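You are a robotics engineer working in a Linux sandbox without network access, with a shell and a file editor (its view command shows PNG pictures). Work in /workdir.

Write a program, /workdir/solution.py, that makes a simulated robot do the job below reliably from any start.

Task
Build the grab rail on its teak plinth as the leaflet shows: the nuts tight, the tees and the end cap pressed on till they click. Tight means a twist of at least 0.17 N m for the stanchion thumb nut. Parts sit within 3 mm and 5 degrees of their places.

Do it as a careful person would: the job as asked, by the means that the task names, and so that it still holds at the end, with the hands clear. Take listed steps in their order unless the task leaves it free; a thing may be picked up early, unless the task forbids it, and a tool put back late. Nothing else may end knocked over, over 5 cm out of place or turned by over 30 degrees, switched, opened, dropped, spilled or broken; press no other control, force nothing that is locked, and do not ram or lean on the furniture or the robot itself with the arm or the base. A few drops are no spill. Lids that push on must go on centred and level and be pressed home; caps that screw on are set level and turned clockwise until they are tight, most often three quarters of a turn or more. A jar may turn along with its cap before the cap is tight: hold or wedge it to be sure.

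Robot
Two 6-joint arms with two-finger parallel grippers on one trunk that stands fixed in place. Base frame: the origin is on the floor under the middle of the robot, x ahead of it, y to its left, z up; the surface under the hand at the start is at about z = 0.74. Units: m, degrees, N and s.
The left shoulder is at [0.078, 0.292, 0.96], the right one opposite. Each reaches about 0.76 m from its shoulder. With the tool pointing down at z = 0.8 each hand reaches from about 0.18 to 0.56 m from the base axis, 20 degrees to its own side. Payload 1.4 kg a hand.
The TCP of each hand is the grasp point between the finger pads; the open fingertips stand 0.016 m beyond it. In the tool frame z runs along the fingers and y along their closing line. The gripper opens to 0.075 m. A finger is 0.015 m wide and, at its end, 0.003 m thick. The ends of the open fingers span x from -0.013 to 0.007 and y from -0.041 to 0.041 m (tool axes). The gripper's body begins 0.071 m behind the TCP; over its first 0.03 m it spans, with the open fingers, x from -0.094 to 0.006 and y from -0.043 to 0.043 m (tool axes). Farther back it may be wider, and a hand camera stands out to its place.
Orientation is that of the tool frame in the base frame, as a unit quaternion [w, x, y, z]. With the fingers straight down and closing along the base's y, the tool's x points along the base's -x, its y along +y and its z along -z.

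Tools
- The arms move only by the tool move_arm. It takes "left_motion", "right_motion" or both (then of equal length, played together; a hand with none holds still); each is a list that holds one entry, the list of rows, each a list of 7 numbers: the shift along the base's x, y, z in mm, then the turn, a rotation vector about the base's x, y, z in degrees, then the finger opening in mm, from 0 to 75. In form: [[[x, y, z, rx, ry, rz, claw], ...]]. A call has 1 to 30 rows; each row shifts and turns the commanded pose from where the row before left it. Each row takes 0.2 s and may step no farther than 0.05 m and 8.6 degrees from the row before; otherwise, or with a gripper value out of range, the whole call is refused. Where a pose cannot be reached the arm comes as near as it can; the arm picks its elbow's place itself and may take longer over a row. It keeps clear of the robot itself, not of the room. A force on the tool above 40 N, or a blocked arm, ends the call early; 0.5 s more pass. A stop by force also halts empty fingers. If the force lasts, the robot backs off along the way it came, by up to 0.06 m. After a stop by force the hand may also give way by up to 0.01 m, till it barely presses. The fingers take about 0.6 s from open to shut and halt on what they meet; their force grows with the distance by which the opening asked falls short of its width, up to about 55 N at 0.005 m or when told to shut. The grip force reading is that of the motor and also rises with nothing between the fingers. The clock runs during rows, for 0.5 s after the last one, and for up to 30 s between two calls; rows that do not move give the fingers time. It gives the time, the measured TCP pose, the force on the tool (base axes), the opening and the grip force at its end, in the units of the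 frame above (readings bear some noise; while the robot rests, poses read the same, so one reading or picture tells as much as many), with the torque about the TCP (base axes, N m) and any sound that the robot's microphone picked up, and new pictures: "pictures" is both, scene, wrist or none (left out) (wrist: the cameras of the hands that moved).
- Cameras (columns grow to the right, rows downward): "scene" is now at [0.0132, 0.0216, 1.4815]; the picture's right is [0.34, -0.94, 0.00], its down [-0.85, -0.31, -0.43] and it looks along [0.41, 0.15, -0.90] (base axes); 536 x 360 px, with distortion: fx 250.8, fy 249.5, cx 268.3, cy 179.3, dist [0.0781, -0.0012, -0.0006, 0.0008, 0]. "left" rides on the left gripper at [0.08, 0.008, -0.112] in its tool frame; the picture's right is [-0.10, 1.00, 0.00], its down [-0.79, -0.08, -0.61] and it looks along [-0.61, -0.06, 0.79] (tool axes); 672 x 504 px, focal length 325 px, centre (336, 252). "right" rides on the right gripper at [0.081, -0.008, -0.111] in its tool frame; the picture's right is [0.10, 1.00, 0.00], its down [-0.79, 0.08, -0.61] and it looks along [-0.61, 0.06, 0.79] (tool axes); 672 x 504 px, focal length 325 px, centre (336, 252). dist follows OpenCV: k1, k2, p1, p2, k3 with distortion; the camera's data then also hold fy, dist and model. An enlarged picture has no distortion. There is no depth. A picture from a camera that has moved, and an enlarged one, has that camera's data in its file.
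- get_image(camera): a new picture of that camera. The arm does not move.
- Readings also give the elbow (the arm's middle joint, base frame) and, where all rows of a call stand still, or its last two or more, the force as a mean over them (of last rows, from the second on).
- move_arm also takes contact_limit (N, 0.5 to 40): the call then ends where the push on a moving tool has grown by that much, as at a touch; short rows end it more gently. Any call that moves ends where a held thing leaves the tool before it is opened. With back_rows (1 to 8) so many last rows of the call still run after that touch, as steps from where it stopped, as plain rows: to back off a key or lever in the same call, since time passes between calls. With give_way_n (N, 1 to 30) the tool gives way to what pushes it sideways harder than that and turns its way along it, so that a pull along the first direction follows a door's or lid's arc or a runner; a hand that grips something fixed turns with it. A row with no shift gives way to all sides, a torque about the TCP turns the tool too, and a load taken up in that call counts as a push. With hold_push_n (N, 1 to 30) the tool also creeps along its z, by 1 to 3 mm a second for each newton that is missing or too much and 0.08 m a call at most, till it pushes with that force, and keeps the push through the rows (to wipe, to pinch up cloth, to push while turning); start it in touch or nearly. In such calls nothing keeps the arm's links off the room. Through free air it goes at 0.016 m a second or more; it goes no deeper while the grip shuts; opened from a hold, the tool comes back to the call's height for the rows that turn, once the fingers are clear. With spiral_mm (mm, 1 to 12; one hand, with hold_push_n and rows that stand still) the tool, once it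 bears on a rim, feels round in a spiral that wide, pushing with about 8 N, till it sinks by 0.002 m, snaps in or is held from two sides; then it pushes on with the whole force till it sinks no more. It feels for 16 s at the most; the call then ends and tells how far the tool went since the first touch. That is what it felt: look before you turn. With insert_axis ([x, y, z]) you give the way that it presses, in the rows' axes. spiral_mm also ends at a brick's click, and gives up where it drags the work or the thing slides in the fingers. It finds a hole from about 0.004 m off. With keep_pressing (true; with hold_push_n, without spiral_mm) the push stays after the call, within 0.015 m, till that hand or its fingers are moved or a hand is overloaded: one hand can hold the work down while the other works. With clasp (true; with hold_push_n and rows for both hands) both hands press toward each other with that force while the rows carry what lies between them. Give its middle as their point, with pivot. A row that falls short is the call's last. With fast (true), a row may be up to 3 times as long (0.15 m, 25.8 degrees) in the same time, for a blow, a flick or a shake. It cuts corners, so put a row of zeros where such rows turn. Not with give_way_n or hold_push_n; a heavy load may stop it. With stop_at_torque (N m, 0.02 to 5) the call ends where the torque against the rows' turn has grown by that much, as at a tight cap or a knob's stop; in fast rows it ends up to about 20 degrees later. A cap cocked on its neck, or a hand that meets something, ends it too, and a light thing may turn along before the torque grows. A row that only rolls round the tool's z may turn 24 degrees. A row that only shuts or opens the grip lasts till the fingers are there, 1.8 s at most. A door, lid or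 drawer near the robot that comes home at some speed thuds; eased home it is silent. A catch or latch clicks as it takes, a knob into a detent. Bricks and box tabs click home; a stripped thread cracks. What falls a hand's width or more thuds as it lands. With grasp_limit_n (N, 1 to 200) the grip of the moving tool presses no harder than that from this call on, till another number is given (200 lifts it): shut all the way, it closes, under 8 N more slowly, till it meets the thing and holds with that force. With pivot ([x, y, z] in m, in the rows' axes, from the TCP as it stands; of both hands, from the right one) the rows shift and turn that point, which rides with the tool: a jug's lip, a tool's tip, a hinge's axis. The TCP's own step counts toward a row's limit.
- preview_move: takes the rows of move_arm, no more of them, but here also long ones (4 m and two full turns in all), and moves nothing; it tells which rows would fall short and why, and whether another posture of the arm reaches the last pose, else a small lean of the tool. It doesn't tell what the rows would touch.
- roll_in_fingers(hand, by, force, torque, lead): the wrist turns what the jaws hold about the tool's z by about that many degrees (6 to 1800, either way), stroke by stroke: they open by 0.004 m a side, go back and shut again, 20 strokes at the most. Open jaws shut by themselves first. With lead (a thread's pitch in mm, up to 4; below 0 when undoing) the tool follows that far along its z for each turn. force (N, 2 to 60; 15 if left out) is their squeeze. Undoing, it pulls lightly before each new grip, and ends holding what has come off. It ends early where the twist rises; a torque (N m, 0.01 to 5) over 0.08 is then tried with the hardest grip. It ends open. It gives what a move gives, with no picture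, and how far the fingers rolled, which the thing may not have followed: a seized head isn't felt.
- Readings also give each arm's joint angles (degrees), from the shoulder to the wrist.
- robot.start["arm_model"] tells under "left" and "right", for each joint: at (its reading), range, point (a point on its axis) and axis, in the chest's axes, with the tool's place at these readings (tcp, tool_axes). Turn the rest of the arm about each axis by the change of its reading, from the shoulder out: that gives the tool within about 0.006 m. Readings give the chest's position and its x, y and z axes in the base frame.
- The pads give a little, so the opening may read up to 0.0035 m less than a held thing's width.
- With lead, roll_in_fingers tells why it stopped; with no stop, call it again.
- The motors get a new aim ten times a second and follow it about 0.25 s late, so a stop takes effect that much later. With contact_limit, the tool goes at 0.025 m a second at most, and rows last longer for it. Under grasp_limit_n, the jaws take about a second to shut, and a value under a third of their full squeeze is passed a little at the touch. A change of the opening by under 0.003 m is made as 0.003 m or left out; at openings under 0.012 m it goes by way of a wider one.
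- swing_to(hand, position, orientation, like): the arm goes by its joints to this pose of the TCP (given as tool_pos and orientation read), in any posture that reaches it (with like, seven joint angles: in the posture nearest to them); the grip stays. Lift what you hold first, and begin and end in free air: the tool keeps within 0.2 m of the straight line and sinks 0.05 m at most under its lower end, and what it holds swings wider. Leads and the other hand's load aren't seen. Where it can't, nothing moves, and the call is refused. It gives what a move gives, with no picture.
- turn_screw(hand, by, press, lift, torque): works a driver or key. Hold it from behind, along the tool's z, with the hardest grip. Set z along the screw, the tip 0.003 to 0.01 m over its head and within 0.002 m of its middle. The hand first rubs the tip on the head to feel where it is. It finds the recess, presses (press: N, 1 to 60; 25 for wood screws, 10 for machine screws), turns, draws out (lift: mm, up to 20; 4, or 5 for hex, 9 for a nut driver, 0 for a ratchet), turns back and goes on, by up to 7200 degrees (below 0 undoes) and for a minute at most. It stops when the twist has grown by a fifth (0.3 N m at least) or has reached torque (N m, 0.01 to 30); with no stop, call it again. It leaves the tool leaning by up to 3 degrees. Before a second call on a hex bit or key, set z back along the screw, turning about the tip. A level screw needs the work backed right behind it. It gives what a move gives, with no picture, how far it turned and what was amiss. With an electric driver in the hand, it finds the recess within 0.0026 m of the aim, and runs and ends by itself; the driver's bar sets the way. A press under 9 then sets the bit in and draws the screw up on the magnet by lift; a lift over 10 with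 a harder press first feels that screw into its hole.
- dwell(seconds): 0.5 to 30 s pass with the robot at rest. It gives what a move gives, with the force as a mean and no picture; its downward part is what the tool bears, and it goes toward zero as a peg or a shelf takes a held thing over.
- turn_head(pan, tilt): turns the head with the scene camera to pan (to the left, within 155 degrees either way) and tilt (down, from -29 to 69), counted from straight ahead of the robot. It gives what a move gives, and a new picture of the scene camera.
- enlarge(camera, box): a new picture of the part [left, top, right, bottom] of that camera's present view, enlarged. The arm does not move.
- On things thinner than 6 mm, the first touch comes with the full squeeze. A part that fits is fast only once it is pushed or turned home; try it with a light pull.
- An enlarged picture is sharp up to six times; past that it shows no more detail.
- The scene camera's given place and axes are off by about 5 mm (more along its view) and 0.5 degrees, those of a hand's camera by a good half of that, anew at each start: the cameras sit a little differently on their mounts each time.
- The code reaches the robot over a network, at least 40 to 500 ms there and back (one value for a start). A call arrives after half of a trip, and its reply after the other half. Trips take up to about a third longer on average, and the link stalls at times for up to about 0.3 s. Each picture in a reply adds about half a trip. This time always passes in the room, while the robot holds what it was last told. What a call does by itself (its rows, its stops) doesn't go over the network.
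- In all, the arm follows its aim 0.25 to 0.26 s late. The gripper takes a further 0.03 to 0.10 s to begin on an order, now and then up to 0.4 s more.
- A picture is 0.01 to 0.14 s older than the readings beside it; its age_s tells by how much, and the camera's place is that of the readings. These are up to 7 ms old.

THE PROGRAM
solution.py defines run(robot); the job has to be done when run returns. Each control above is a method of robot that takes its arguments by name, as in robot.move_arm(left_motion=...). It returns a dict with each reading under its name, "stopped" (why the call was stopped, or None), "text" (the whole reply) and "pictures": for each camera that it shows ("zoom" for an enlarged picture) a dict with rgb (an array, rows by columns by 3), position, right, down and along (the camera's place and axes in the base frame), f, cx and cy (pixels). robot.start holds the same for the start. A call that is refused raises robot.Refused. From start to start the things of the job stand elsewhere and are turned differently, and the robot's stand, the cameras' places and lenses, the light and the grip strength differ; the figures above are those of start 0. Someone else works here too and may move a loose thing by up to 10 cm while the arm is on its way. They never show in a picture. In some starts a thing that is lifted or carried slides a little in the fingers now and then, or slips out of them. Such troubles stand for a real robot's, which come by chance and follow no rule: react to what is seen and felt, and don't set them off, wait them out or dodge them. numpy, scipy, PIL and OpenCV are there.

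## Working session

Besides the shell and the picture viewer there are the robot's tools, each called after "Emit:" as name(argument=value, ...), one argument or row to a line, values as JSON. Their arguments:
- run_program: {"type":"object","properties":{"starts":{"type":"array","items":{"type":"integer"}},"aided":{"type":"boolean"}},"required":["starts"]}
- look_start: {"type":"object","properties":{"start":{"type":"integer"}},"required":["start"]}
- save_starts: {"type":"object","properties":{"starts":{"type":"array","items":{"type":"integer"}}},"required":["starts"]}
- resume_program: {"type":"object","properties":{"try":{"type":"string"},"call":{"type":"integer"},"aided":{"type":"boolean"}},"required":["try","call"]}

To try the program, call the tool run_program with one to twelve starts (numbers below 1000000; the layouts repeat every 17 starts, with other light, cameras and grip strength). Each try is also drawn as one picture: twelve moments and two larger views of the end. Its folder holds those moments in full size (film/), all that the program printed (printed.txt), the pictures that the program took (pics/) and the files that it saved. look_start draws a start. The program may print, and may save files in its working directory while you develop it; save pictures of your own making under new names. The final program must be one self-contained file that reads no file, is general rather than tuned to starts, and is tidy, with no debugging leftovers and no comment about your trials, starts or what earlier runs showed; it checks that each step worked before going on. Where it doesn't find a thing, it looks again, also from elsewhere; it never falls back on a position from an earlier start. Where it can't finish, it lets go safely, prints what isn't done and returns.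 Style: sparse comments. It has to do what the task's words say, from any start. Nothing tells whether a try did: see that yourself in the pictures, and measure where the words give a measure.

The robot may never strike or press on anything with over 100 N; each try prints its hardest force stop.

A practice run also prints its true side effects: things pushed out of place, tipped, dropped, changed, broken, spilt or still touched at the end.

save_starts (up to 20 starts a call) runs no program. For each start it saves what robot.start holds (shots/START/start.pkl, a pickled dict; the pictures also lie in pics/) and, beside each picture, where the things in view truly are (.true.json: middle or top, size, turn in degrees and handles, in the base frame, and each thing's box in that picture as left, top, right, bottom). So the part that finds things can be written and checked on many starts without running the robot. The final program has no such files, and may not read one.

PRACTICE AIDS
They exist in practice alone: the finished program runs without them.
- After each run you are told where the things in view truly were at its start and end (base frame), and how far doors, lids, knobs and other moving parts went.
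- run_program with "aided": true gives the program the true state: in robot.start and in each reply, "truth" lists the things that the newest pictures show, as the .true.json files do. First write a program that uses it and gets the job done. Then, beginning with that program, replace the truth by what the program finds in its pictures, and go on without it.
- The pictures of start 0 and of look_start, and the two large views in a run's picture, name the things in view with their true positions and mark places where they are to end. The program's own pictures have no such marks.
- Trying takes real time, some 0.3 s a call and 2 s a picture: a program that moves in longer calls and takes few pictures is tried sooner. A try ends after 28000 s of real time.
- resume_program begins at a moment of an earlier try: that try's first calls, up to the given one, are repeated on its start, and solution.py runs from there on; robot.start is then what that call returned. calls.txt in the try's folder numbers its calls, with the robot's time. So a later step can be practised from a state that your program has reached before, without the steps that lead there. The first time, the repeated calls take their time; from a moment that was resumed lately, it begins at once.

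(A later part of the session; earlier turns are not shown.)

```bash
cd /workdir && cat src/a_math.py src/b_shapes.py src/d_arm.py
```

```text
import contextlib
import functools
import itertools
import math

import cv2
import numpy as np
from scipy.spatial import ConvexHull
from scipy.spatial.transform import Rotation

MM = 1e-3
DEG = math.pi / 180
UNITS = np.repeat([MM, DEG], 3)
TABLE = 0.74
EX, EY, EZ = np.eye(3)


class Failed(Exception):
    """A step did not work."""


class Missing(Failed):
    """A thing is not where it was thought to be."""


class Stopped(Failed):
    """The robot ended a move early."""


# ---------------------------------------------------------------- poses

def rot(v):
    return cv2.Rodrigues(np.asarray(v, float))[0]


def rotvec(R):
    return Rotation.from_matrix(R).as_rotvec()


def pose(p=(0, 0, 0), R=None):
    T = np.eye(4)
    T[:3, 3] = p
    if R is not None:
        T[:3, :3] = R
    return T


def turn(axis, degrees):
    return pose(R=rot(np.asarray(axis) * degrees * DEG))


def shift(x=0.0, y=0.0, z=0.0):
    return pose((x, y, z))


def twist(x):
    return pose(x[:3], rot(x[3:6]))


def inv(T):
    return pose(-T[:3, :3].T @ T[:3, 3], T[:3, :3].T)


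def apply(T, P):
    return np.asarray(P) @ T[:3, :3].T + T[:3, 3]


def gap(A, B):
    """Shift and rotation vector, in base axes, that take pose A to pose B."""
    return np.r_[B[:3, 3] - A[:3, 3], rotvec(B[:3, :3] @ A[:3, :3].T)]


def moved(T, d):
    return pose(T[:3, 3] + d[:3], rot(d[3:]) @ T[:3, :3])


def heading(v):
    return math.degrees(math.atan2(v[1], v[0]))


def wrap(degrees, period=360):
    return (degrees + period / 2) % period - period / 2


def norm(v):
    return float(np.linalg.norm(v))


# ---------------------------------------------------------------- shapes (sizes in mm)

class Solid:
    """A convex body; look names the look of its outline, or is None if it only hides things."""

    def __init__(self, points, look=None):
        hull = ConvexHull(points)
        self.points, self.look = hull.points[hull.vertices], look
        self.planes = np.unique(hull.equations.round(5), axis=0)
        self.faces = hull.points[hull.simplices]

    def hides(self, eye, P, margin):
        a = self.planes[:, :3] @ eye + self.planes[:, 3] - margin
        b = (P - eye) @ self.planes[:, :3].T
        t = -a / np.where(np.abs(b) < 1e-12, 1e-12, b)
        return np.maximum(np.where(b < 0, t, 0).max(1), 0) < np.minimum(np.where(b >= 0, t, 1).min(1), 1)

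    def distance(self, P):
        return (P @ self.planes[:, :3].T + self.planes[:, 3]).max(-1)

    def skin(self, spacing):
        points = [self.points]
        for face in self.faces:
            n = math.ceil(np.linalg.norm(face - np.roll(face, 1, 0), axis=1).max() / (0.6 * spacing))
            points.append(np.array([(i, j, n - i - j) for i in range(n + 1) for j in range(n + 1 - i)]) @ face / n)
        points = np.vstack(points)
        return points[np.unique(np.round(points / spacing), axis=0, return_index=True)[1]]


class Shape:
    """Convex solids, and rims: circles that show as edges from the side their normal points to."""

    def __init__(self, solids, rims=(), spacing=6 * MM):
        self.solids, self.rims, self.spacing = list(solids), list(rims), spacing
        self.points = np.vstack([solid.points for solid in self.solids])
        self.low, self.high = self.points.min(0), self.points.max(0)
        self.middle, self.radius = (self.low + self.high) / 2, norm(self.high - self.low) / 2

    def skin(self):
        return np.vstack([solid.skin(self.spacing) for solid in self.solids])


def assembled(parts):
    return Shape([Solid(apply(T, solid.points), solid.look) for shape, T in parts for solid in shape.solids],
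                 [(apply(T, points), T[:3, :3] @ normal, look) for shape, T in parts for points, normal, look in shape.rims])


def circle(radius, z, x=0.0, y=0.0, n=32):
    a = np.arange(n) * 2 * math.pi / n
    return np.c_[x + radius * np.cos(a), y + radius * np.sin(a), np.full(n, z)] * MM


def lathe(profile, x=0.0, y=0.0, n=32):
    return np.vstack([circle(radius, z, x, y, n) for radius, z in profile])


def along_y(points):
    return points[:, [1, 2, 0]]


def box(x, y, z):
    return np.array(list(itertools.product(x, y, z))) * MM


def rounded_box(x, y, z, radius):
    ball = np.array([v for v in itertools.product((-2, -1, 0, 1, 2), repeat=3) if max(map(abs, v)) == 2], float)
    ball *= radius * MM / np.linalg.norm(ball, axis=1)[:, None]
    inner = box(*[(a + radius, b - radius) for a, b in (x, y, z)])
    return (inner[:, None] + ball).reshape(-1, 3)


def finger(side):
    """Slices of a finger: tool z, back edge, thickness."""
    slices = [(16.5, -5, 3), (0, -22, 7), (-22, -43, 13), (-38, -62, 19), (-52, -95, 24), (-68, -95, 24)]
    return Shape([Solid(np.vstack([box((back, 7), (0, side * thick), (z,)) for z, back, thick in pair]))
                  for pair in (slices[:3], slices[2:4], slices[3:])], spacing=5 * MM)


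SIDES = (1, -1)
FINGERS = [finger(side) for side in SIDES]
FINGERTIPS = box((-5, 7), (0,), (15.8,))
FINGER_EDGE = np.array([(7.2, 12.4, -25), (7.1, 7.1, -12), (6.9, 2.4, 15.3), (5.8, 0, 15.8), (-5.9, -0.3, 14.4), (-32.5, 0.6, -17)]) * MM
FINGER_LOOKS = [Shape([Solid(box((0, 5), (0, side * 2), (0, 10)))], [(FINGER_EDGE * (1, side, 1), -EZ, 'dark')]) for side in SIDES]
PALM = Shape([Solid(box((-95, 7), (-43, 43), (-90, -60))), Solid(box((-90, -68), (-16, 16), (-107, -88))),
              Solid(lathe([(30, -150), (30, -88)], -43, 0, 12))], spacing=12 * MM)
LENS = Shape([Solid(box((-12, 12), (-12, 12), (-16, 10))), Solid(box((-4, 4), (-4, 4), (-8, 0)) + np.repeat(
    [[0, 0, 0], [0.009, 0.075, 0.055]], 4, axis=0))], spacing=8 * MM)
BALL = Shape([Solid(rounded_box((-55, 55), (-55, 55), (-55, 55), 55))])

PLINTH_TOP, STUD_TOP, PAD_TOP, PLATE_TOP, POST_TOP, RAIL_HEIGHT = 23, 46, 31, 34.5, 97, 112.2
PLINTH = Shape([Solid(rounded_box((-72, 72), (-140, 140), (5, PLINTH_TOP), 3.4), 'warm')]
               + [Solid(lathe([(3.1, PLINTH_TOP), (3.1, 44.6), (1.8, STUD_TOP)], 50 * a, 100 * b, 12), 'stud')
                  for a in SIDES for b in SIDES])
PAD = Shape([Solid(box((-66, 66), (-21, 21), (0, 8)), 'dark')], [(circle(3.75, 8, 50 * a), EZ, 'any') for a in SIDES])
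STANCHION = Shape([Solid(box((-64, 64), (-19, 19), (0, 3.5)), 'any'), Solid(lathe([(11, 8.5), (11, 64), (9, 66)]), 'any'),
                   Solid(lathe([(16, 3.5), (12, 8.5)]))],
                  [(circle(3.75, 3.5, 50 * a), EZ, 'any') for a in SIDES] + [(circle(9, 66), EZ, 'any'), (circle(16, 3.5), EZ, 'any')])
# Glare or distance can wash the nut's colour out.
NUT, PALE_NUT = (Shape([Solid(lathe([(11.95, 4), (12.45, 4.5), (12.45, 13.5), (11.95, 14)]), look), Solid(lathe([(7, 0), (7, 4)]))],
                       [(circle(hole, 14), EZ, 'any'), (circle(4.1, 0), -EZ, 'any'), (circle(7.1, 0), -EZ, 'any')])
                 for look, hole in (('gold', 3.6), ('any', 3.2)))
# The flanks of tees and tube mirror the table, so that these may look thinner than they are.
TEE, THIN_TEE = (Shape([Solid(along_y(lathe([(r - 0.5, -20), (r, -19.5), (r, 19.5), (r - 0.5, 20)])), 'any'),
                        Solid(lathe([(r - 0.4, -35), (r - 0.4, -14)]), 'any')],
                       [(along_y(circle(rim, y * a)), a * EY, 'any') for rim, y in ((11.8, 18.8), (14.5, 20)) for a in SIDES]
                       + [(circle(11.5, -33.5), -EZ, 'any'), (circle(14.6, -35), -EZ, 'any')]) for r in (15, 13.4))
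DOME = [(14.5, 0), (14.5, 15.2), (12.1, 21), (5, 25.3)]
CAP = Shape([Solid(lathe(DOME), 'dark')])
GRIP = Shape([Solid(along_y(lathe([(16, -76), (16, 76)])), 'any')], [(along_y(circle(12.5, 74.5 * a)), a * EY, 'any') for a in SIDES])
TUBE_LOOKS = [Shape([Solid(along_y(lathe(part)), 'any') for part in (
    [(8.4, -260), (r - 0.8, -258.6), (r, -256.5), (r, -250)], [(r, -250), (r, -190)], [(r, -190), (r, -100)], [(r, -100), (r, 0)], DOME)],
    [(along_y(circle(14.5, 0)), -EY, 'any'), (along_y(circle(8.4, -260)), -EY, 'any')]) for r in (11, 10, 9)]
TUBE = TUBE_LOOKS[0]
TUBE_TIP = Shape([TUBE.solids[0], Solid(TUBE.solids[1].points)], TUBE.rims[1:])
TUBE_HEAD = Shape([TUBE.solids[-1], Solid(along_y(lathe([(11, -40), (11, 0)])), 'any'), Solid(along_y(lathe([(11.3, -55), (11.3, -39)])))], TUBE.rims[:1])
REST = Shape([Solid(box((-52, 52), (-100, 100), (0, 6)), 'any')]
             + [Solid(box((x - half, x + half), (55 * a - 6, 55 * a + 6), (6, top)))
                for a in SIDES for x, half, top in ((-29, 20, 26), (29, 25, 31))])
LEAFLET = Shape([Solid(np.vstack([box((-96, 96), (-210, 210), (0,)), box((0,), (-210, 210), (265,))]), 'any')])

ROBOT_PLATE = Shape([Solid(box((-70, 155.5), (-408, 408), (870, 893)), 'any')])
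ROBOT_MAST = Shape([Solid(box((-100, 20), (-45, 45), (893, 1550)))])
# The stair's handrail and its post, from the table's near left corner.
STAIR = Shape([Solid(box((-25, 35), (25, 85), (-740, 340))),
               Solid(np.vstack([box((x,), (25, 85), (285 + 0.77 * x, 375 + 0.77 * x)) for x in (-25, 800)]))])


# ---------------------------------------------------------------- arms

JOINTS = [0, 1, 3, 4, 5, 6]
UPRIGHT = np.array([0, 0, 90, 90, 90, 0]) * DEG
SMALL = 40 * MM
STIFFNESS = np.array([80, 80, 80, 20, 15, 15])
DEAD_BAND = np.array([0.24, 0.6, 0.42, 0.37, 0.44, 0.34]) * DEG
# Calibration of an arm: joint offsets, joint play, sag under load, camera mount, arm base.
CALIBRATION = np.r_[[0] * 6, np.array([0.2, 0.1, 0.1, 0.1, 0.12, 0.14]) * DEG, np.array([0.03, 0.03, 0.4]) * DEG, [0] * 12]
CALIBRATION_SPREAD = np.r_[[2 * DEG] * 6, [0.08 * DEG] * 6, np.array([0.06, 0.06, 0.3]) * DEG,
                           2 * MM, 2 * MM, 3.5 * MM, [0.3 * DEG] * 3, [1.5 * MM] * 3, [0.2 * DEG] * 3]


def from_quaternion(w, x, y, z):
    return Rotation.from_quat([x, y, z, w]).as_matrix()


class Arm:
    """Kinematics of one arm. Joint angles are those that the motors read; poses are true ones."""

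    def __init__(self, name, start):
        model, chest = start['arm_model'][name], np.array(start['chest position'])
        self.name = name
        self.limits = np.radians(model['range'])[JOINTS].T
        self.set_zero(np.radians(model['at'])[JOINTS], np.array(model['axis'])[JOINTS], np.array(model['point'])[JOINTS] + chest,
                      pose(model['tcp'] + chest, Rotation.from_matrix(np.array(model['tool_axes']).T).as_matrix()))
        self.lens = View(start['pictures'][name])
        self.mount = inv(self.home) @ self.lens.pose
        self.q = self.zero
        home, axes, points = self.chain(UPRIGHT)
        self.set_zero(UPRIGHT, axes, points, home)
        self.calibration = CALIBRATION.copy()
        self.hold()
        self.motion, self.sides, self.lag, self.run_ups = np.zeros(6), np.ones(6), np.zeros(6), 0
        self.claw, self.width = 75.0, start[name + '_width'] / MM
        self.force, self.torque = np.zeros(3), np.zeros(3)
        self.load, self.busy, self.way_out = None, False, EZ
        self.weight, self.weight_at, self.drift = 0.0, np.zeros(3), np.zeros(6)

    def hold(self):
        """Takes the present pose for the commanded one, which is about right after a stop."""
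        self.aim, self.command, self.in_step = self.q.copy(), self.chain(self.q)[0], False

    def set_zero(self, zero, axes, points, home):
        self.zero, self.axes, self.points, self.home = zero, axes / np.linalg.norm(axes, axis=1)[:, None], points, home
        self.screws = np.zeros((6, 4, 4))
        for screw, axis, point in zip(self.screws, self.axes, points):
            screw[:3, :3], screw[:3, 3] = np.cross(np.eye(3), axis), np.cross(point, axis)
        self.wrist = np.r_[points[5, :2], points[4, 2]]

    def chain(self, q):
        """Tool pose, joint axes and joint points of an ideal arm."""
        angle = (q - self.zero)[..., None, None]
        steps = np.eye(4) + np.sin(angle) * self.screws + (1 - np.cos(angle)) * (self.screws @ self.screws)
        for i in range(1, 6):
            steps[..., i, :, :] = steps[..., i - 1, :, :] @ steps[..., i, :, :]
        axes = (steps[..., :3, :3] @ self.axes[..., None])[..., 0]
        points = (steps[..., :3, :3] @ self.points[..., None])[..., 0] + steps[..., :3, 3]
        return steps[..., 5, :, :] @ self.home, axes, points

    def jacobian(self, q, point):
        _, axes, points = self.chain(q)
        return np.vstack([np.cross(axes, point - points).T, axes.T])

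    def bend(self, q, motion, calibration):
        """True minus read joint angles."""
        T, axes, points = self.chain(q + calibration[:6])
        masses = [(1.3, (points[..., 1, :] + points[..., 2, :]) / 2), (1.0, (points[..., 2, :] + points[..., 3, :]) / 2),
                  (0.45, points[..., 4, :]), (0.4, points[..., 5, :]), (0.6, points[..., 5, :] + 0.04 * T[..., :3, 2])]
        torque = np.zeros(q.shape)
        for last, (mass, centre) in enumerate(masses, 2):
            arm = centre[..., None, :] - points
            torque[..., :last] += 9.8 * mass * (axes[..., 1] * arm[..., 0] - axes[..., 0] * arm[..., 1])[..., :last]
        sag = np.r_[0, calibration[12:15], calibration[14], 0]
        return calibration[:6] + calibration[6:12] * np.clip(torque / 0.12 - motion, -1, 1) + sag * torque

    def true_chain(self, q, motion=0.0, calibration=None):
        calibration = self.calibration if calibration is None else calibration
        T, _, points = self.chain(q + self.bend(q, motion, calibration))
        base = shift(*self.points[0]) @ twist(calibration[21:]) @ shift(*-self.points[0])
        return base @ T, apply(base, points)

    def tool(self):
        return self.true_chain(self.q, self.motion)[0]

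    def camera_mount(self, calibration=None):
        return self.mount @ twist((self.calibration if calibration is None else calibration)[15:21])

    def camera(self, calibration=None):
        return self.true_chain(self.q, self.motion, calibration)[0] @ self.camera_mount(calibration)

    def solve(self, T, motion=0.0):
        """Joint angles for tool poses; NaN where the arm is too short."""
        T = shift(*self.points[0]) @ inv(twist(self.calibration[21:])) @ shift(*-self.points[0]) @ T @ inv(self.home)
        wrist = T[..., :3, :3] @ self.wrist + T[..., :3, 3] - self.points[0]
        azimuth = np.arctan2(wrist[..., 1], wrist[..., 0])
        rows = (T[..., 0, :3] + 1j * T[..., 1, :3]) * np.exp(-1j * azimuth)[..., None]
        R = np.stack([rows.real, rows.imag, T[..., 2, :3]], -2)
        pitch, lean = np.arctan2(R[..., 0, 2], R[..., 2, 2]), -np.arcsin(np.clip(R[..., 1, 2], -1, 1))
        roll = np.arctan2(R[..., 1, 0], R[..., 1, 1])
        # In the arm's plane, points are complex numbers: height + i * reach.
        shoulder, elbow, knuckle, end = ((p - self.points[0]) @ (1j, 0, 1) for p in (*self.points[1:4], self.wrist))
        span = wrist[..., 2] + 1j * np.hypot(wrist[..., 0], wrist[..., 1]) - (end - knuckle) * np.exp(1j * pitch) - shoulder
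        upper, fore = elbow - shoulder, knuckle - elbow
        cosine = (abs(span) ** 2 - abs(upper) ** 2 - abs(fore) ** 2) / (2 * abs(upper) * abs(fore))
        fold = np.arccos(np.where(abs(cosine) < 1, cosine, np.nan)) - np.angle(fore / upper)
        lift = np.angle(span * np.conj(upper + fore * np.exp(1j * fold)))
        q = UPRIGHT + np.stack([azimuth * self.axes[0, 2], lift, fold, wrap(pitch - lift - fold, 2 * math.pi),
                                lean * self.axes[4, 0], roll * self.axes[5, 2]], -1)
        return q - self.bend(q - self.calibration[:6], motion, self.calibration)

    def room(self, q, stretched=17):
        """Degrees left to the nearest joint limit or to a stretched elbow."""
        low = np.r_[self.limits[0, :2], stretched * DEG, self.limits[0, 3:]]
        return np.nan_to_num(np.minimum(q - low, self.limits[1] - q).min(-1) / DEG, nan=-99)

    def read(self, reply):
        q = np.radians(reply[self.name + '_joint angles'])[JOINTS]
        T = self.chain(q)[0]
        weight = np.repeat([1 / (0.1 * MM), 1 / (0.04 * DEG)], 3)
        J = self.jacobian(q, T[:3, 3]) * weight[:, None]
        error = gap(T, pose(reply[self.name + '_tool_pos'], from_quaternion(*reply[self.name + '_orientation']))) * weight
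        self.follow(q + np.linalg.solve(J.T @ J + np.eye(6) / (0.03 * DEG) ** 2, J.T @ error))
        self.width = reply[self.name + '_width'] / MM
        self.force, self.torque = np.array(reply[self.name + '_ft_force']), np.array(reply[self.name + '_ft_torque'])

    def follow(self, q):
        """Keeps track of the side of its play on which each joint lies."""
        self.motion = np.clip(self.motion + (q - self.q) / np.maximum(self.calibration[6:12], 0.05 * DEG), -1, 1)
        self.q = q

    def middle(self):
        """The angles that give the present pose with each joint in the middle of its play."""
        return self.q + self.bend(self.q, self.motion, self.calibration) - self.bend(self.q, 0.0, self.calibration)

    def lead(self, path):
        """Aims that make the joints follow a path, in spite of friction and play."""
        side, last, sides = np.zeros(6), self.middle(), []
        for q in path:
            side = np.where(np.abs(q - last) > 0.04 * DEG, np.sign(q - last), side)
            last = np.where(np.abs(q - last) > 0.04 * DEG, q, last)
            sides.append(side)
        sides = np.array(sides)
        return np.where(sides == 0, self.q + np.clip(self.aim - self.q, -DEAD_BAND, DEAD_BAND), self.aims(path, sides))

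    def aims(self, q, sides):
        aims = q + self.bend(q, 0.0, self.calibration) - self.bend(q, sides, self.calibration) + sides * DEAD_BAND
        if self.load:
            T, axes, points = self.chain(q)
            lever = (T @ np.r_[self.weight_at, 1])[..., None, :3] - points
            aims += self.weight * np.cross(axes, lever)[..., 2] / STIFFNESS
        return aims

    def steps(self, waypoints, length, angle):
        """Joint waypoints cut into steps of at most this many mm and degrees."""
        path = []
        for a, b in zip(waypoints[:-1], waypoints[1:]):
            T = self.chain(np.linspace(a, b, 9))[0]
            moves = np.array([gap(A, B) for A, B in zip(T[:-1], T[1:])])
            count = max(8 * np.linalg.norm(moves[:, :3], axis=1).max() / (length * MM),
                        8 * np.linalg.norm(moves[:, 3:], axis=1).max() / (angle * DEG), np.abs(b - a).max() / (1.6 * angle * DEG))
            path += list(np.linspace(a, b, math.ceil(count + 1e-6) + 1)[1:])


class Body:
    """The calls to the robot, with both arms' readings and commanded poses kept up to date."""

    def __init__(self, robot):
        self.robot = robot
        self.arms = self.left, self.right = Arm('left', robot.start), Arm('right', robot.start)
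        self.heard = ''
        self.heed(robot.start)

    def heed(self, reply):
        for arm in self.arms:
            arm.read(reply)
        self.heard += ' '.join(line for line in reply['text'].splitlines() if line.startswith(('sound', 'heard')))
        return reply

    def rows(self, arm, aims):
        """Rows in whole tenths of a mm, as the robot takes them, and the commanded pose that they end at."""
        command, rows = arm.command, []
        for T, opening in zip(arm.chain(aims[:, :6])[0], aims[:, 6]):
            step = gap(command, T) / UNITS
            rows.append([*step[:3].round(1), *step[3:].round(2), opening])
            command = moved(command, rows[-1][:6] * UNITS)
        return np.array(rows), command

    def fit_rows(self, aims, stride):
        """Gives the arms' rows an opening, makes them equal in number, and splits those that are too long."""
        count = max(map(len, aims.values()))
        aims = {arm: np.vstack([rows] + [rows[-1]] * (count - len(rows))) for arm, rows in aims.items()}
        aims = {arm: rows if rows.shape[1] > 6 else np.c_[rows, [arm.claw] * count] for arm, rows in aims.items()}
        rows = np.array([self.rows(arm, rows)[0] for arm, rows in aims.items()]) / stride
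        size = np.maximum(np.linalg.norm(rows[..., :3], axis=-1) / 48, np.linalg.norm(rows[..., 3:6], axis=-1) / 8.3).max(0)
        at = np.concatenate([k + np.linspace(0, 1, int(n) + 2)[1:] for k, n in enumerate(size)])
        return {arm: np.array([np.interp(at, np.arange(count + 1), column) for column in np.vstack([[*arm.aim, rows[0, 6]], rows]).T]).T
                for arm, rows in aims.items()}, len(at)

    def play(self, aims, **options):
        """Sends each arm's rows of aims (six angles, perhaps an opening); raises Stopped if the robot ends the call early."""
        aims, count = self.fit_rows(aims, 3 if options.get('fast') else 1)
        for first in range(0, count, 30):
            part = {arm: rows[first:first + 30] for arm, rows in aims.items()}
            sent = {arm: self.rows(arm, rows) for arm, rows in part.items()}
            reply = self.robot.move_arm(**{arm.name + '_motion': [rows.tolist()] for arm, (rows, _) in sent.items()}, **options)
            for arm, rows in part.items():
                arm.claw = rows[-1, 6]
                if not reply['stopped']:
                    for aim in rows[:-1, :6] if np.abs(rows[:, :6] - arm.q).max() > 3 * DEG else []:
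                        arm.follow(aim)
                    arm.aim, arm.command = rows[-1, :6], sent[arm][1]
            self.heed(reply)
            if reply['stopped']:
                for arm in part:
                    arm.hold()
                raise Stopped(reply['stopped'])
            for arm in part:
                # A row that falls short changes the commanded pose.
                if f'{arm.name} hand out of reach' in reply['text']:
                    self.regain_step(arm)

    def regain_step(self, arm):
        """Makes the commanded pose known again."""
        arm.hold()
        x, y, z, w = Rotation.from_matrix(arm.command[:3, :3]).as_quat()
        with contextlib.suppress(self.robot.Refused):
            self.heed(self.robot.swing_to(hand=arm.name, position=arm.command[:3, 3].tolist(), orientation=[w, x, y, z]))
            arm.in_step = True

    def follow(self, arm, waypoints, length=42, angle=7, rest=0):
        path = arm.steps([arm.middle(), *waypoints], length, angle)
        aims = arm.lead(path)
        self.play({arm: np.vstack([aims] + [aims[-1]] * rest)})

    def look_at(self, arm, thing, margin=14 * MM):
        """A picture of a thing by a hand's camera; of a small thing, an enlarged one."""
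        middle = apply(arm.tool() @ thing.grip if thing is arm.load else thing.pose, thing.shape.middle)
        return self.look(arm, middle, 0.85 * thing.shape.radius + margin) if thing.shape.radius < SMALL else self.look(arm)

    def look(self, arm, point=None, radius=0.0):
        """A picture of a hand's camera, or an enlarged one of all within a radius of a point."""
        if point is None:
            view = View(self.robot.get_image(camera=arm.name)['pictures'][arm.name])
        else:
            size, point = arm.lens.size, apply(inv(arm.camera()), point)
            half = size * np.clip(arm.lens.f * radius / point[2] / size[1], 1 / 8, 1 / 2)
            centre = np.clip(arm.lens.project(point), half, size - half)
            view = View(self.robot.enlarge(camera=arm.name, box=[*map(int, centre - half), *map(int, centre + half)])['pictures']['zoom'])
        T = view.pose @ inv(arm.mount)
        now = arm.chain(arm.q)[0]
        J = arm.jacobian(arm.q, now[:3, 3])
        arm.follow(arm.q + np.linalg.solve(J.T @ J + 1e-4 * np.eye(6), J.T @ gap(now, T)))
        view.pose = arm.camera()
        return view
```

```bash
cd /workdir && cat src/e_world.py src/f_sight.py
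```

```text
# ---------------------------------------------------------------- the things and the room

class Kind:
    """A sort of thing: the ways it can lie, and where fingers may pinch it.

    rests: (pose on a level top, period of its turn there), the handiest last; tumbles: the same, as after a fall.
    pinches: (point, axis, width, place between the fingers); the fingers close along that axis or, on a round thing, across it."""

    def __init__(self, name, shape, rests, pinches=(), round_=False, tumbles=(), squeeze=200, bias=0.15, weight=0.0):
        self.name, self.shape, self.usual, self.rests, self.pinches = name, shape, rests, [*tumbles, *rests], pinches
        self.round, self.squeeze, self.bias, self.weight = round_, squeeze, bias, weight


def lying(height, axis, degrees):
    return shift(z=height * MM) @ turn(axis, degrees)


FLAT = np.eye(4)
KINDS = {kind.name: kind for kind in [
    Kind('plinth', PLINTH, [(FLAT, 180)]),
    Kind('rest', REST, [(FLAT, 180)]),
    Kind('leaflet', LEAFLET, [(FLAT, 180)]),
    Kind('pad', PAD, [(FLAT, 180)], [((x, 0, 4), EY, 42, (0, 13)) for x in (0, -14, 14, -28, 28)]),
    Kind('stanchion', STANCHION, [(FLAT, 180)], [((0, 0, 48), EZ, 22, (-2, 2))], True, [(lying(19.3, EX, 97.5), 360)]),
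    Kind('nut', NUT, [(FLAT, 0)], [((0, 0, h), EZ, 24.6, (0, z)) for h, z in ((9, 8.5), (9, 11.5), (11, 13))], True,
         [(lying(14, EY, 180), 0), (lying(12.45, EY, 90), 360)], bias=1.5),
    Kind('tee', TEE, [(lying(15, EY, 90), 360), (lying(35, EY, 0), 180)], [((0, 0, 0), EY, 40, (-3, 3)), ((0, 0, -10), EZ, 50, (-3, 3))], False,
         [(lying(20, EX, 90), 360)]),
    Kind('cap', CAP, [(FLAT, 0)], [((0, 0, 9), EZ, 29, (-1, 10))], True, [(lying(25.3, EY, 180), 0), (lying(14.5, EY, 90), 360)], 40),
    Kind('grip', GRIP, [(lying(16, EY, 0), 180)], [((0, y, 0), EY, 32, (-2, 5)) for y in (-25, -12, -36, 0, 12, 25, 36)], True, squeeze=20),
    Kind('tube', TUBE, [(lying(12.5, EX, 0.7), 360)], [((0, y, 0), EY, 22, (-2, 7)) for y in (-112, -100, -124, -88, -136, -76, -64)], True,
         bias=0.5, weight=3.7),
]}


class Thing:
    """A thing on the table, in a hand (grip: its pose in the tool frame) or on the plinth (seat: its pose there)."""

    def __init__(self, name, T):
        self.name, self.kind, self.shape = name, KINDS[name], KINDS[name].shape
        self.pose, self.origin, self.grip, self.seat, self.share = T, T, None, None, 0.0

    @property
    def middle(self):
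        return apply(self.pose, self.shape.middle)


class Grasp:
    """A tool pose in a thing's frame; drawn back by over, the fingertips are clear of the thing."""

    def __init__(self, tool, width, cost, over=0.0):
        self.tool, self.width, self.cost, self.over = tool, width, cost, over
        self.opening = min(75, width + 15)


def pointing(closing, pitch=0.0):
    """Tool orientation with the fingers closing along a level line; pitch leans the hand toward its camera's side."""
    return turn(EZ, heading(closing) - 90) @ turn(EY, 180 - pitch)


def grasps(kind, T):
    """The ways to pinch a thing that lies at T. The fingers close level, or rolled a little about a lying round thing."""
    floor, top = np.sort(apply(T, kind.shape.points)[:, 2])[[0, -1]]
    found = []
    for rank, (point, axis, width, (x, z)) in enumerate(kind.pinches):
        axis = T[:3, :3] @ axis
        if kind.round and abs(axis[2]) > 0.95:
            lines = [(rot(EZ * a * DEG) @ EY, 0) for a in range(0, 360, 10)]
        elif abs(axis[2]) > 0.3:
            lines = []
        elif kind.round:
            lines = [(side * np.cross(axis, EZ), roll) for side in SIDES for roll in range(-30, 31, 10)]
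        else:
            lines = [(side * axis, 0) for side in SIDES]
        for (line, roll), pitch in itertools.product(lines, (*range(-40, 41, 5), 44, 47, 50, 52, 54, 55.5)):
            tool = shift(*apply(T, np.multiply(point, MM))) @ turn(axis, roll) @ pointing(line, pitch) @ shift(-x * MM, 0, -z * MM)
            tool[2, 3] += max(0, floor + 1.0 * MM - apply(tool, FINGERTIPS)[:, 2].min())
            over = (top + 7 * MM - apply(tool, FINGERTIPS)[:, 2].min()) / -tool[2, 2]
            # With its camera behind it, a hand can push the tube farther.
            ahead = kind.name == 'tube' and tool[:3, 0] @ axis < 0
            found.append(Grasp(inv(T) @ tool, width, (pitch / 25) ** 2 + (roll / 15) ** 2 + kind.bias * rank + 8 * ahead, over))
    return found


def hand_parts(arm, claw):
    """The shapes of a hand and their poses in its tool frame."""
    return ([(shape, shift(y=side * claw / 2 * MM)) for shape, side in zip(FINGERS, SIDES)]
            + [(PALM, FLAT), (LENS, arm.mount)])


def link_points(points):
    """The middles of balls that cover an arm, whose forearm begins with a bracket that stands out from the elbow."""
    shoulder, elbow, knuckle = (points[..., k:k + 1, :] for k in (1, 2, 3))
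    side = np.cross(elbow - shoulder, knuckle - elbow)
    side /= np.linalg.norm(side, axis=-1, keepdims=True)
    out = np.cross(knuckle - elbow, side)
    bend = elbow + 0.057 * (knuckle - elbow) + 0.231 * out
    return np.concatenate([(shoulder + elbow) / 2, elbow, bend + 0.04 * out + np.array([[-25 * MM], [25 * MM]]) * side,
                           bend + (knuckle - bend) * np.linspace(0.2, 1, 5)[:, None], points[..., 4:6, :]], -2)


class World:
    def __init__(self, arms):
        self.arms, self.things, self.clutter, self.upset = arms, [], [], False
        self.corner = np.array([0.22, 0.34])
        # How far from where the head sees things the hands find them.
        self.skew = np.zeros(3)

    def all(self, name):
        return [thing for thing in self.things if thing.name == name]

    def one(self, name):
        if not self.all(name):
            raise Missing(f'no {name} is to be seen')
        return self.all(name)[0]

    @property
    def plinth(self):
        return self.one('plinth')

    def mounted(self):
        return [thing for thing in self.things if thing.seat is not None]

    def ways(self, kind):
        """The ways in which a thing may be lying."""
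        return kind.rests if self.upset else kind.usual

    def floor(self, point):
        """The height of the plinth or the table under a point."""
        x, y, _ = np.abs(apply(inv(self.plinth.pose), point))
        return TABLE + PLINTH_TOP * MM * (x < 72 * MM and y < 140 * MM)

    def settle(self):
        """Moves what is mounted with the plinth, and what is held with its hand."""
        for thing in self.mounted():
            thing.pose = self.plinth.pose @ thing.seat
        for arm in self.arms:
            if arm.load:
                arm.load.pose = arm.tool() @ arm.load.grip

    def obstacles(self, arm, skip=(), alone=False):
        """Shapes, poses and the room to leave round them."""
        self.settle()
        found = [(ROBOT_PLATE, FLAT, 6 * MM), (ROBOT_MAST, FLAT, 6 * MM), (STAIR, shift(*self.corner, TABLE), 12 * MM)]
        found += [(thing.shape, thing.pose, 10 * MM if thing.name == 'leaflet' else 0.0)
                  for thing in self.things if thing is not arm.load and thing not in skip]
        found += [(shape, shift(*self.skew), 3 * MM) for shape in self.clutter]
        for other in self.arms:
            if other is not arm and not alone:
                found += self.arm_shapes(other, other.q, other.claw)
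        return found

    def arm_shapes(self, arm, q, claw):
        tool, points = arm.true_chain(q)
        return ([(shape, tool @ T, 6 * MM) for shape, T in hand_parts(arm, claw)]
                + [(BALL, pose(point), 0.0) for point in link_points(points)])

    def clearance(self, arm, q, claw, obstacles, load=None, most=30 * MM):
        """For rows of joint angles, the least distance from the arm and its load (shape, grip) to anything; with no claw, fingers aside."""
        tool, points = arm.true_chain(np.atleast_2d(q))
        parts = (hand_parts(arm, 0)[2:] if claw is None else hand_parts(arm, claw)) + ([load] if load else [])
        skin = np.vstack([apply(T, shape.skin) for shape, T in parts])
        links = link_points(points)
        P = np.concatenate([skin @ tool[:, :3, :3].transpose(0, 2, 1) + tool[:, None, :3, 3], links], 1)
        radius = np.concatenate([np.full(len(shape.skin), 3 * MM if shape in (PALM, LENS) else 0) for shape, _ in parts]
                                + [np.full(links.shape[1], 48 * MM)])
        least = np.minimum(P[..., 2] - TABLE - radius, most)
        low, high = P.min(1), P.max(1)
        for shape, T, room in obstacles:
            corners = apply(T, box(*zip(shape.low / MM, shape.high / MM)))
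            a, b = corners.min(0) - room - most, corners.max(0) + room + most
            rows = np.flatnonzero(np.all((high > a - 48 * MM) & (low < b + 48 * MM), 1))
            row, column = np.nonzero(np.all((P[rows] + radius[:, None] > a) & (P[rows] - radius[:, None] < b), -1))
            if len(row):
                row = rows[row]
                near = apply(inv(T), P[row, column])
                distance = np.min([solid.distance(near) for solid in shape.solids], 0) - room - radius[column]
                least[row, column] = np.minimum(least[row, column], distance)
        # The robot keeps its hands off its own plate by the poses that it reads.
        read, skin = arm.chain(np.atleast_2d(q))[0], np.vstack([apply(arm.mount, LENS.points), PALM.skin[::3]])
        plate = ROBOT_PLATE.solids[0].distance(skin @ read[:, :3, :3].transpose(0, 2, 1) + read[:, None, :3, 3])
        return np.minimum(least.min(1), plate.min(1) - 4 * MM)

    def route(self, arm, goal, margin=14 * MM):
        """Joint waypoints to the goal that keep clear of everything, as low as that allows."""
        start, obstacles = arm.middle(), self.obstacles(arm)
        load = (arm.load.shape, arm.load.grip) if arm.load else None
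        claw = arm.width if arm.load else max(arm.claw, arm.width)
        ends = self.clearance(arm, [start, goal], claw, obstacles, load) - 1.5 * MM

        def raised(q, height):
            up = arm.solve(shift(z=height) @ arm.true_chain(q)[0])
            return np.clip(up if up[2] > 20 * DEG else q - np.eye(6)[1] * height / 0.6, arm.limits[0] + 4 * DEG, arm.limits[1] - 4 * DEG)

        def detours():
            yield []
            for height in np.array([25, 50, 75, 105, 140, 190]) * MM:
                level = max(arm.true_chain(q)[0][2, 3] for q in (start, goal))
                rise = [level + height - arm.true_chain(q)[0][2, 3] - 25 * MM for q in (start, goal)]
                yield [raised(q, h) for q, h in zip((start, goal), rise) if h > 5 * MM]
            random = np.random.default_rng(0)
            for trial in range(600):
                up = [raised(q, random.uniform(0, 0.1)) if trial % 3 else q + random.normal(size=6) * 6 * DEG for q in (start, goal)]
                via = (up[0] + up[1]) / 2 + (np.array([0, -12, -5, 0, 0, 0]) + random.normal(size=6) * (8 + trial / 15)) * DEG
                vias = [via] if trial % 2 else [np.r_[via[:5], q[5]] for q in up]
                yield [q for q in (up[0], *vias, up[1]) if arm.room(q) > 2]

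        for detour in detours():
            waypoints = [start, *detour, goal]
            if np.isnan(waypoints).any():
                continue
            path = np.vstack([start, arm.steps(waypoints, 14, 4)])
            run = np.r_[0, np.cumsum(np.linalg.norm(np.diff(arm.chain(path)[0][:, :3, 3], axis=0), axis=1))]
            need = np.minimum(margin, np.minimum(ends[0] + 0.2 * run, ends[1] + 0.2 * (run[-1] - run)))
            if all((self.clearance(arm, path[k::4], claw, obstacles, load) >= need[k::4]).all() for k in (2, 0, 1, 3) if len(path) > k):
                return waypoints[1:]
        if margin > 6 * MM:
            return self.route(arm, goal, 5 * MM)
        raise Failed(f'no clear way for the {arm.name} arm')


# ---------------------------------------------------------------- seeing with the hands

def spread(shift_mm, height_mm, tilt_deg, turn_deg):
    return np.array([shift_mm * MM, shift_mm * MM, height_mm * MM, tilt_deg * DEG, tilt_deg * DEG, turn_deg * DEG])


def level_frame(T, shape):
    """A frame in a thing's middle with the base's axes."""
    return pose(apply(T, shape.middle))


def turned(T, shape, degrees):
    middle = level_frame(T, shape)
    return middle @ turn(EZ, degrees) @ inv(middle) @ T


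def resting(kind, T):
    """The way of lying that is nearest to a pose, and the period of its turn."""
    return max(kind.rests, key=lambda rest: rest[0][2, :3] @ T[2, :3])


def laid(shape, rest, place, angles):
    """Poses of a thing that lies in a way with its middle over a place, turned by these angles."""
    return [pose(place) @ turn(EZ, angle) @ shift(*-apply(rest, shape.middle)[:2]) @ rest for angle in angles]


def lowest(shape, T):
    return apply(T, shape.points)[:, 2].min()


def settled(kind, T):
    """The pose into which a thing falls that is set down a little tipped."""
    rest = resting(kind, T)[0]
    R = rot(np.cross(T[:3, :3] @ rest[2, :3], EZ)) @ T[:3, :3]
    corner = min(kind.shape.points, key=lambda point: T[2, :3] @ point)
    return pose(apply(T, corner) - R @ corner, R) if T[2, :3] @ rest[2, :3] < 0.9999 else T


def ringed(view, T):
    """Whether the top of a nut that seems to stand upright shows the ring of its collar."""
    rings = np.array([circle(radius, 14) for radius in np.arange(5.4, 10.3, 0.4)])
    grey = np.log(view.sample(view.project(apply(inv(view.pose) @ T, rings))).mean(-1) + 20)
    note('   ringed', '%.3f' % np.median(np.abs(np.diff(grey, 2, axis=0)).max(0)))
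    return np.median(np.abs(np.diff(grey, 2, axis=0)).max(0)) > 0.17


def fullest(fits):
    """The fit with the most edge points found and the fewest missed; the first where they are about equal."""
    return max(fits, key=lambda fit: fit.count * (1.5 - 0.5 / max(fit.share, 0.1)) + (fit is fits[0]))


class Calibrator:
    """A Kalman filter over both arms' calibration and the plinth's place, fed with views of the plinth."""

    def __init__(self, arms):
        self.arms, self.views = arms, {arm: 0 for arm in arms}
        self.place = np.zeros(3)
        self.covariance = np.diag(np.r_[CALIBRATION_SPREAD, CALIBRATION_SPREAD, 0, 0, 0] ** 2)

    def forget_place(self, T, shift_mm, turn_deg):
        self.place = np.r_[T[:2, 3], heading(T[:3, 0]) * DEG]
        self.covariance[-3:], self.covariance[:, -3:] = 0, 0
        self.loosen(shift_mm, turn_deg)

    def loosen(self, shift_mm, turn_deg):
        self.covariance[-3:, -3:] += np.diag(np.array([shift_mm * MM, shift_mm * MM, turn_deg * DEG]) ** 2)

    def update(self, arm, fit, fingers=False):
        """Takes in a view of the plinth, or of the hand's own fingers; gives their most likely pose in that camera."""
        size = len(CALIBRATION)
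        own = np.r_[np.arange(size) + size * self.arms.index(arm), -3, -2, -1]
        prior = np.r_[self.arms[0].calibration, self.arms[1].calibration, self.place]

        def error(x):
            seen = inv(arm.camera_mount(x[:size])) if fingers else inv(arm.camera(x[:size])) @ pose((*x[-3:-1], TABLE), rot(EZ * x[-1]))
            E = inv(fit.seen) @ seen
            return np.r_[E[:3, 3], rotvec(E[:3, :3])]

        state = prior
        for _ in range(3 if self.views[arm] < 3 else 1):
            e = error(state[own])
            H = np.zeros((6, len(prior)))
            H[:, own] = np.array([(error(state[own] + d) - e) / 1e-5 for d in np.eye(len(own)) * 1e-5]).T
            joints = H[:, own[:6]]
            noise = fit.covariance + joints @ joints.T * (0.08 * DEG) ** 2 + np.diag(spread(0.4, 0.4, 0.12, 0.08) ** 2)
            surprise = -e - H @ (prior - state)
            if self.views[arm] >= 3 and surprise @ np.linalg.solve(H @ self.covariance @ H.T + noise, surprise) > 30:
                self.loosen(50, 20)
                noise = 4 * noise
            total = H @ self.covariance @ H.T + noise
            gain = np.linalg.solve(total, H @ self.covariance).T
            state = prior + gain @ surprise
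        self.covariance = self.covariance - gain @ H @ self.covariance
        self.arms[0].calibration, self.arms[1].calibration, self.place = state[:size], state[size:-3], state[-3:]
        self.views[arm] += not fingers
        return fit.seen @ twist(-fit.covariance @ np.linalg.solve(total, surprise))

    def plinth(self):
        return pose((*self.place[:2], TABLE), rot(EZ * self.place[2]))


class Sight:
    """Measures things in the hand cameras' pictures."""

    def __init__(self, body, world):
        self.body, self.world, self.calibrator = body, world, Calibrator(body.arms)

    def blockers(self, skip):
        self.world.settle()
        found = [(thing.shape, thing.pose, (-0.5 if thing.name in ('plinth', 'rest') or thing.seat is not None else 1.5) * MM)
                 for thing in self.world.things if thing not in skip]
        for arm in self.body.arms:
            found += [(shape, arm.tool() @ T, 2 * MM) for shape, T in hand_parts(arm, arm.width)[:3]]
        return found + [(ROBOT_PLATE, FLAT, 5 * MM)]

    def fingers(self, arm, view):
        """Learns how the camera sits on the hand."""
        parts = [(shape, shift(y=side * arm.width / 2 * MM)) for shape, side in zip(FINGER_LOOKS, SIDES)]
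        fit = fullest([Fit(view, arm.tool(), parts, spread(7, 7, 1.2, 1.2), reaches) for reaches in ((2.5, 1.5, 1), (8, 5, 2.5, 1.5, 1))])
        if fit.share > 0.5:
            self.calibrator.update(arm, fit, fingers=True)
            view.pose = arm.camera()
        note('   fingers', fit.share, arm.calibration[15:21] / UNITS)

    def plinth(self, arm, view, reach=25 * MM, learn=True):
        """Measures the plinth with all that is mounted on it, searching within reach if it is not where it was.

        Unless it is to learn from it, it only places the view by the plinth."""
        plinth, mounted = self.world.plinth, self.world.mounted()
        blockers, frame = self.blockers([plinth, *mounted]), self.calibrator.plinth()
        parts = [(PLINTH, FLAT)] + [(thing.shape, thing.seat) for thing in mounted]
        rough = self.calibrator.views.get(arm, 0) < 3
        spreads = spread(15, 10, 3, 4) if rough else spread(6, 2.5, 0.6, 2)
        fit = None if rough else Fit(view, frame, parts, spreads, (5, 3, 1.5, 1), blockers)
        if rough or fit.share < 0.62:
            frame = slide(view, assembled(parts), [frame @ turn(EZ, a) for a in np.arange(-5, 6, 2.5)], reach, blockers)[0][1]
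            other = Fit(view, frame, parts, spreads, (25, 16, 10, 6, 4, 2.5, 1.5, 1) if rough else (8, 4, 2.5, 1.5, 1), blockers)
            fit = other if rough or other.share > fit.share else fit
        if fit.share < (0.42 if fit.count > 120 else 0.5) or fit.count < 30:
            return False
        if not learn:
            view.pose = plinth.pose @ inv(fit.seen)
            return True
        seen = self.calibrator.update(arm, fit)
        view.pose = arm.camera()
        plinth.pose = view.pose @ seen
        self.world.settle()
        return True

    def locate(self, view, thing, shapes, poses, reach, spreads):
        """Searches for a thing in its looks within reach of these poses; gives the share of its outline that shows, and its pose."""
        blockers, fits = self.blockers([thing]), []
        for shape in shapes:
            for _, T in slide(view, shape, poses, reach, blockers)[:2] + [(0, poses[0])]:
                frame = level_frame(T, shape)
                fit = Fit(view, frame, [(shape, inv(frame) @ T)], spreads, (3, 2, 1.2, 0.8, 0.5), blockers)
                fits.append((fit.share * (fit.count > 12), fit.pose @ inv(frame) @ T))
        return max(fits, key=lambda item: item[0])

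    def loose(self, view, thing, reach, anyhow=False):
        """Measures a thing that lies about where it is thought to; anyhow, it may have been turned or tipped."""
        shape, now, floor = thing.shape, resting(thing.kind, thing.pose), self.world.floor(thing.middle)
        shapes = dict(nut=(NUT, PALE_NUT), tee=(TEE, THIN_TEE), tube=TUBE_LOOKS).get(thing.name, [shape])
        step, found = min(10, 2.5 * MM / shape.radius / DEG), []
        for rest, period in [now] + [way for way in self.world.ways(thing.kind) if anyhow and way is not now]:
            if found:
                poses = laid(shape, rest, (*thing.middle[:2], floor), np.arange(0, period + 1e-6, step))
            else:
                count = int(min(5 if not anyhow else 180 if shape.radius < SMALL else 20, period / 2) / step)
                poses = [turned(thing.pose, shape, step * k) for k in sorted(range(-count, count + 1), key=abs)]
            share, T = self.locate(view, thing, shapes, poses, reach, spread(4, 1.5, 0.4, 6 if period else 1e-3))
            doubt = 0.04 * len(found[:1]) + 0.3 * (shape is NUT and T[2, 2] > 0.9 and self.world.upset and ringed(view, T))
            found.append((share - doubt, T))
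        note('   ways', thing.name, [round(share, 2) for share, _ in found])
        share, T = max(found, key=lambda item: item[0])
        if share < 0.38:
            return False
        # What looks smaller than it is would seem to lie under the top.
        ray = apply(T, shape.middle) - view.pose[:3, 3]
        T = shift(*ray / ray[2] * max(0, floor - 1.3 * MM - lowest(shape, T))) @ T
        # The tube's ends hardly show from so near.
        thing.pose = T @ shift(y=(inv(T) @ thing.pose)[1, 3] * (thing.name == 'tube'))
        return True

    def seated(self, view, thing, offsets=((0, 0, 0),)):
        """Measures a mounted thing, trying these offsets (mm) from its seat; gives its pose on the plinth, or None."""
        shape, blockers, plinth = thing.shape, self.blockers([thing]), self.world.plinth.pose
        fits = []
        for offset in offsets:
            T = plinth @ shift(*np.multiply(offset, MM)) @ thing.seat
            frame = level_frame(T, shape)
            fit = Fit(view, frame, [(shape, inv(frame) @ T)], spread(0.8, 2, 1, 1e-3 if thing.name == 'nut' else 3), (2.5, 1.5, 0.8, 0.4), blockers)
            fits.append((fit.share, fit.count, inv(plinth) @ fit.pose @ inv(frame) @ T))
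        share, count, T = max(fits, key=lambda item: item[0])
        return T if share > 0.5 and count > 8 else None

    def held(self, arm, view):
        """Measures how a thing sits in the fingers, where it may have slid or turned. The tube only shows that from the side."""
        thing, tool = arm.load, arm.tool()
        if thing.name == 'tube':
            return True
        frame, blockers = tool @ shift(z=6 * MM), self.blockers([thing])
        part = [(thing.shape, inv(frame) @ tool @ thing.grip)]
        small = thing.shape.radius < 30 * MM
        spreads = np.array([3 * MM, 1.5 * MM, 1.5 * MM, 0.7 * DEG, (1 if small else 2.5) * DEG, (0.5 if small else 2) * DEG])
        fit = Fit(view, frame, part, spreads, (3, 1.5, 0.8, 0.4), blockers)
        if (kept := fit.share) < thing.share - 0.06:
            slips = [shift(x * MM, 0, z * MM) @ turn(EY, tip) for x, z, tip in itertools.product((-5, 0, 5), (0, 5, 10), (0, -9, 9))]
            for slip in slips[::3] if small else slips:
                other = Fit(view, frame @ slip, part, spreads * (1, 1, 2, 1, 2, 2), (6, 4, 2.5, 1.5, 0.8, 0.4), blockers)
                fit = other if other.share > max(fit.share + 0.03, kept + 0.1) and other.count > 0.7 * fit.count else fit
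                if fit.share > thing.share:
                    break
        if fit.share < 0.5 or fit.count < 8:
            return False
        thing.grip, thing.share = inv(tool) @ fit.pose @ part[0][1], fit.share
        self.world.settle()
        return True

    def watched(self, arm, view):
        """Measures the tip of the tube in one hand against the left tee, in an enlarged picture of the other.

        From above it tells how far to the side the tip is; from the side, how high and how far on."""
        tube, tee = arm.load, max(self.world.all('tee'), key=lambda tee: tee.pose[1, 3])
        fit = Fit(view, tee.pose, [(TEE, FLAT)], spread(0.7, 0.7, 0.3, 1.5), (3, 1.5, 0.8, 0.4), self.blockers([tee]))
        if fit.share > 0.5:
            view.pose = shift(*gap(fit.pose, tee.pose)[:3]) @ view.pose
        frame, blockers = pose(apply(tube.pose, (0, -240 * MM, 0)), self.world.plinth.pose[:3, :3]), self.blockers([tube])
        seat, eye = inv(frame) @ tube.pose, apply(inv(frame), view.pose[:3, 3])

        def best(shape, starts, spreads):
            return fullest([Fit(view, start, [(shape, seat)], np.maximum(spreads, 0.01) * UNITS, (3, 1.5, 0.8, 0.4), blockers) for start in starts])

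        if abs(eye[0]) < 0.5 * eye[2]:
            fit = best(TUBE, [frame @ shift(x * MM) for x in (0, -3, 3, -6, 6, -9, 9)], (3, 0, 1, 0, 0, 0.4))
        else:
            fit = best(TUBE, [frame], (0, 0, 3, 2, 0, 0))
            if fit.share < 0.62:
                tips = [shift(y=130 * MM) @ turn(EX, tip) @ shift(y=-130 * MM) for tip in np.arange(-12, 12.1, 1.5)]
                fit = best(TUBE, [frame @ tip for tip in tips], (0, 0, 3, 2, 0, 0))
            tip = best(TUBE_TIP, [fit.pose @ seat @ shift(y=y * MM) @ inv(seat) for y in sorted(range(-24, 25, 4), key=abs)], (0, 3, 1, 0, 0, 0))
            fit = best(TUBE, [tip.pose if tip.share > 0.4 else fit.pose], (0, 2, 2, 1, 0, 0))
        if fit.share < 0.42 or fit.count < 15:
            return False
        tube.grip = inv(arm.tool()) @ fit.pose @ seat
        self.world.settle()
        return True

    def in_tees(self, view, tube):
        """Measures where the head of the tube lies that is in the tees."""
        share, T = self.locate(view, tube, [TUBE_HEAD], [turned(tube.pose, TUBE_HEAD, yaw) for yaw in (0, -3, 3)], 22 * MM, spread(4, 2.5, 0.4, 1))
        if share > 0.4:
            tube.pose, tube.seat = T, inv(self.world.plinth.pose) @ T
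        return share > 0.4

    def grip_offset(self, view):
        """How far (mm) the leather's middle lies from that between the tees; None if its two ends do not show."""
        rail, along = inv(view.pose) @ self.world.plinth.pose @ shift(z=RAIL_HEIGHT * MM), np.arange(-92, 92.1, 0.25)
        toward = inv(rail)[:3, 3] * (1, 0, 1)
        lines = np.array([rot(EY * a * DEG) @ toward * 16 / norm(toward) + np.outer(along, EY) for a in range(-20, 21, 5)])
        red, green, _ = view.sample(view.project(apply(rail, lines * MM))).mean(0).T + 8
        warmth = np.log(red / green)
        leather, steel = np.median(warmth[np.abs(along) < 70]), np.median(warmth[np.abs(along) > 83])
        bare = along[(warmth < (leather + steel) / 2) & (np.abs(along) > 66)]
        ends = np.array([bare[bare < 0].max(initial=-99), bare[bare > 0].min(initial=99)])
        note('grip ends', ends, '%.2f %.2f' % (leather, steel))
        return ends.mean() if leather > steel + 0.1 and abs(ends[1] - ends[0] - 152) < 4 else None
```

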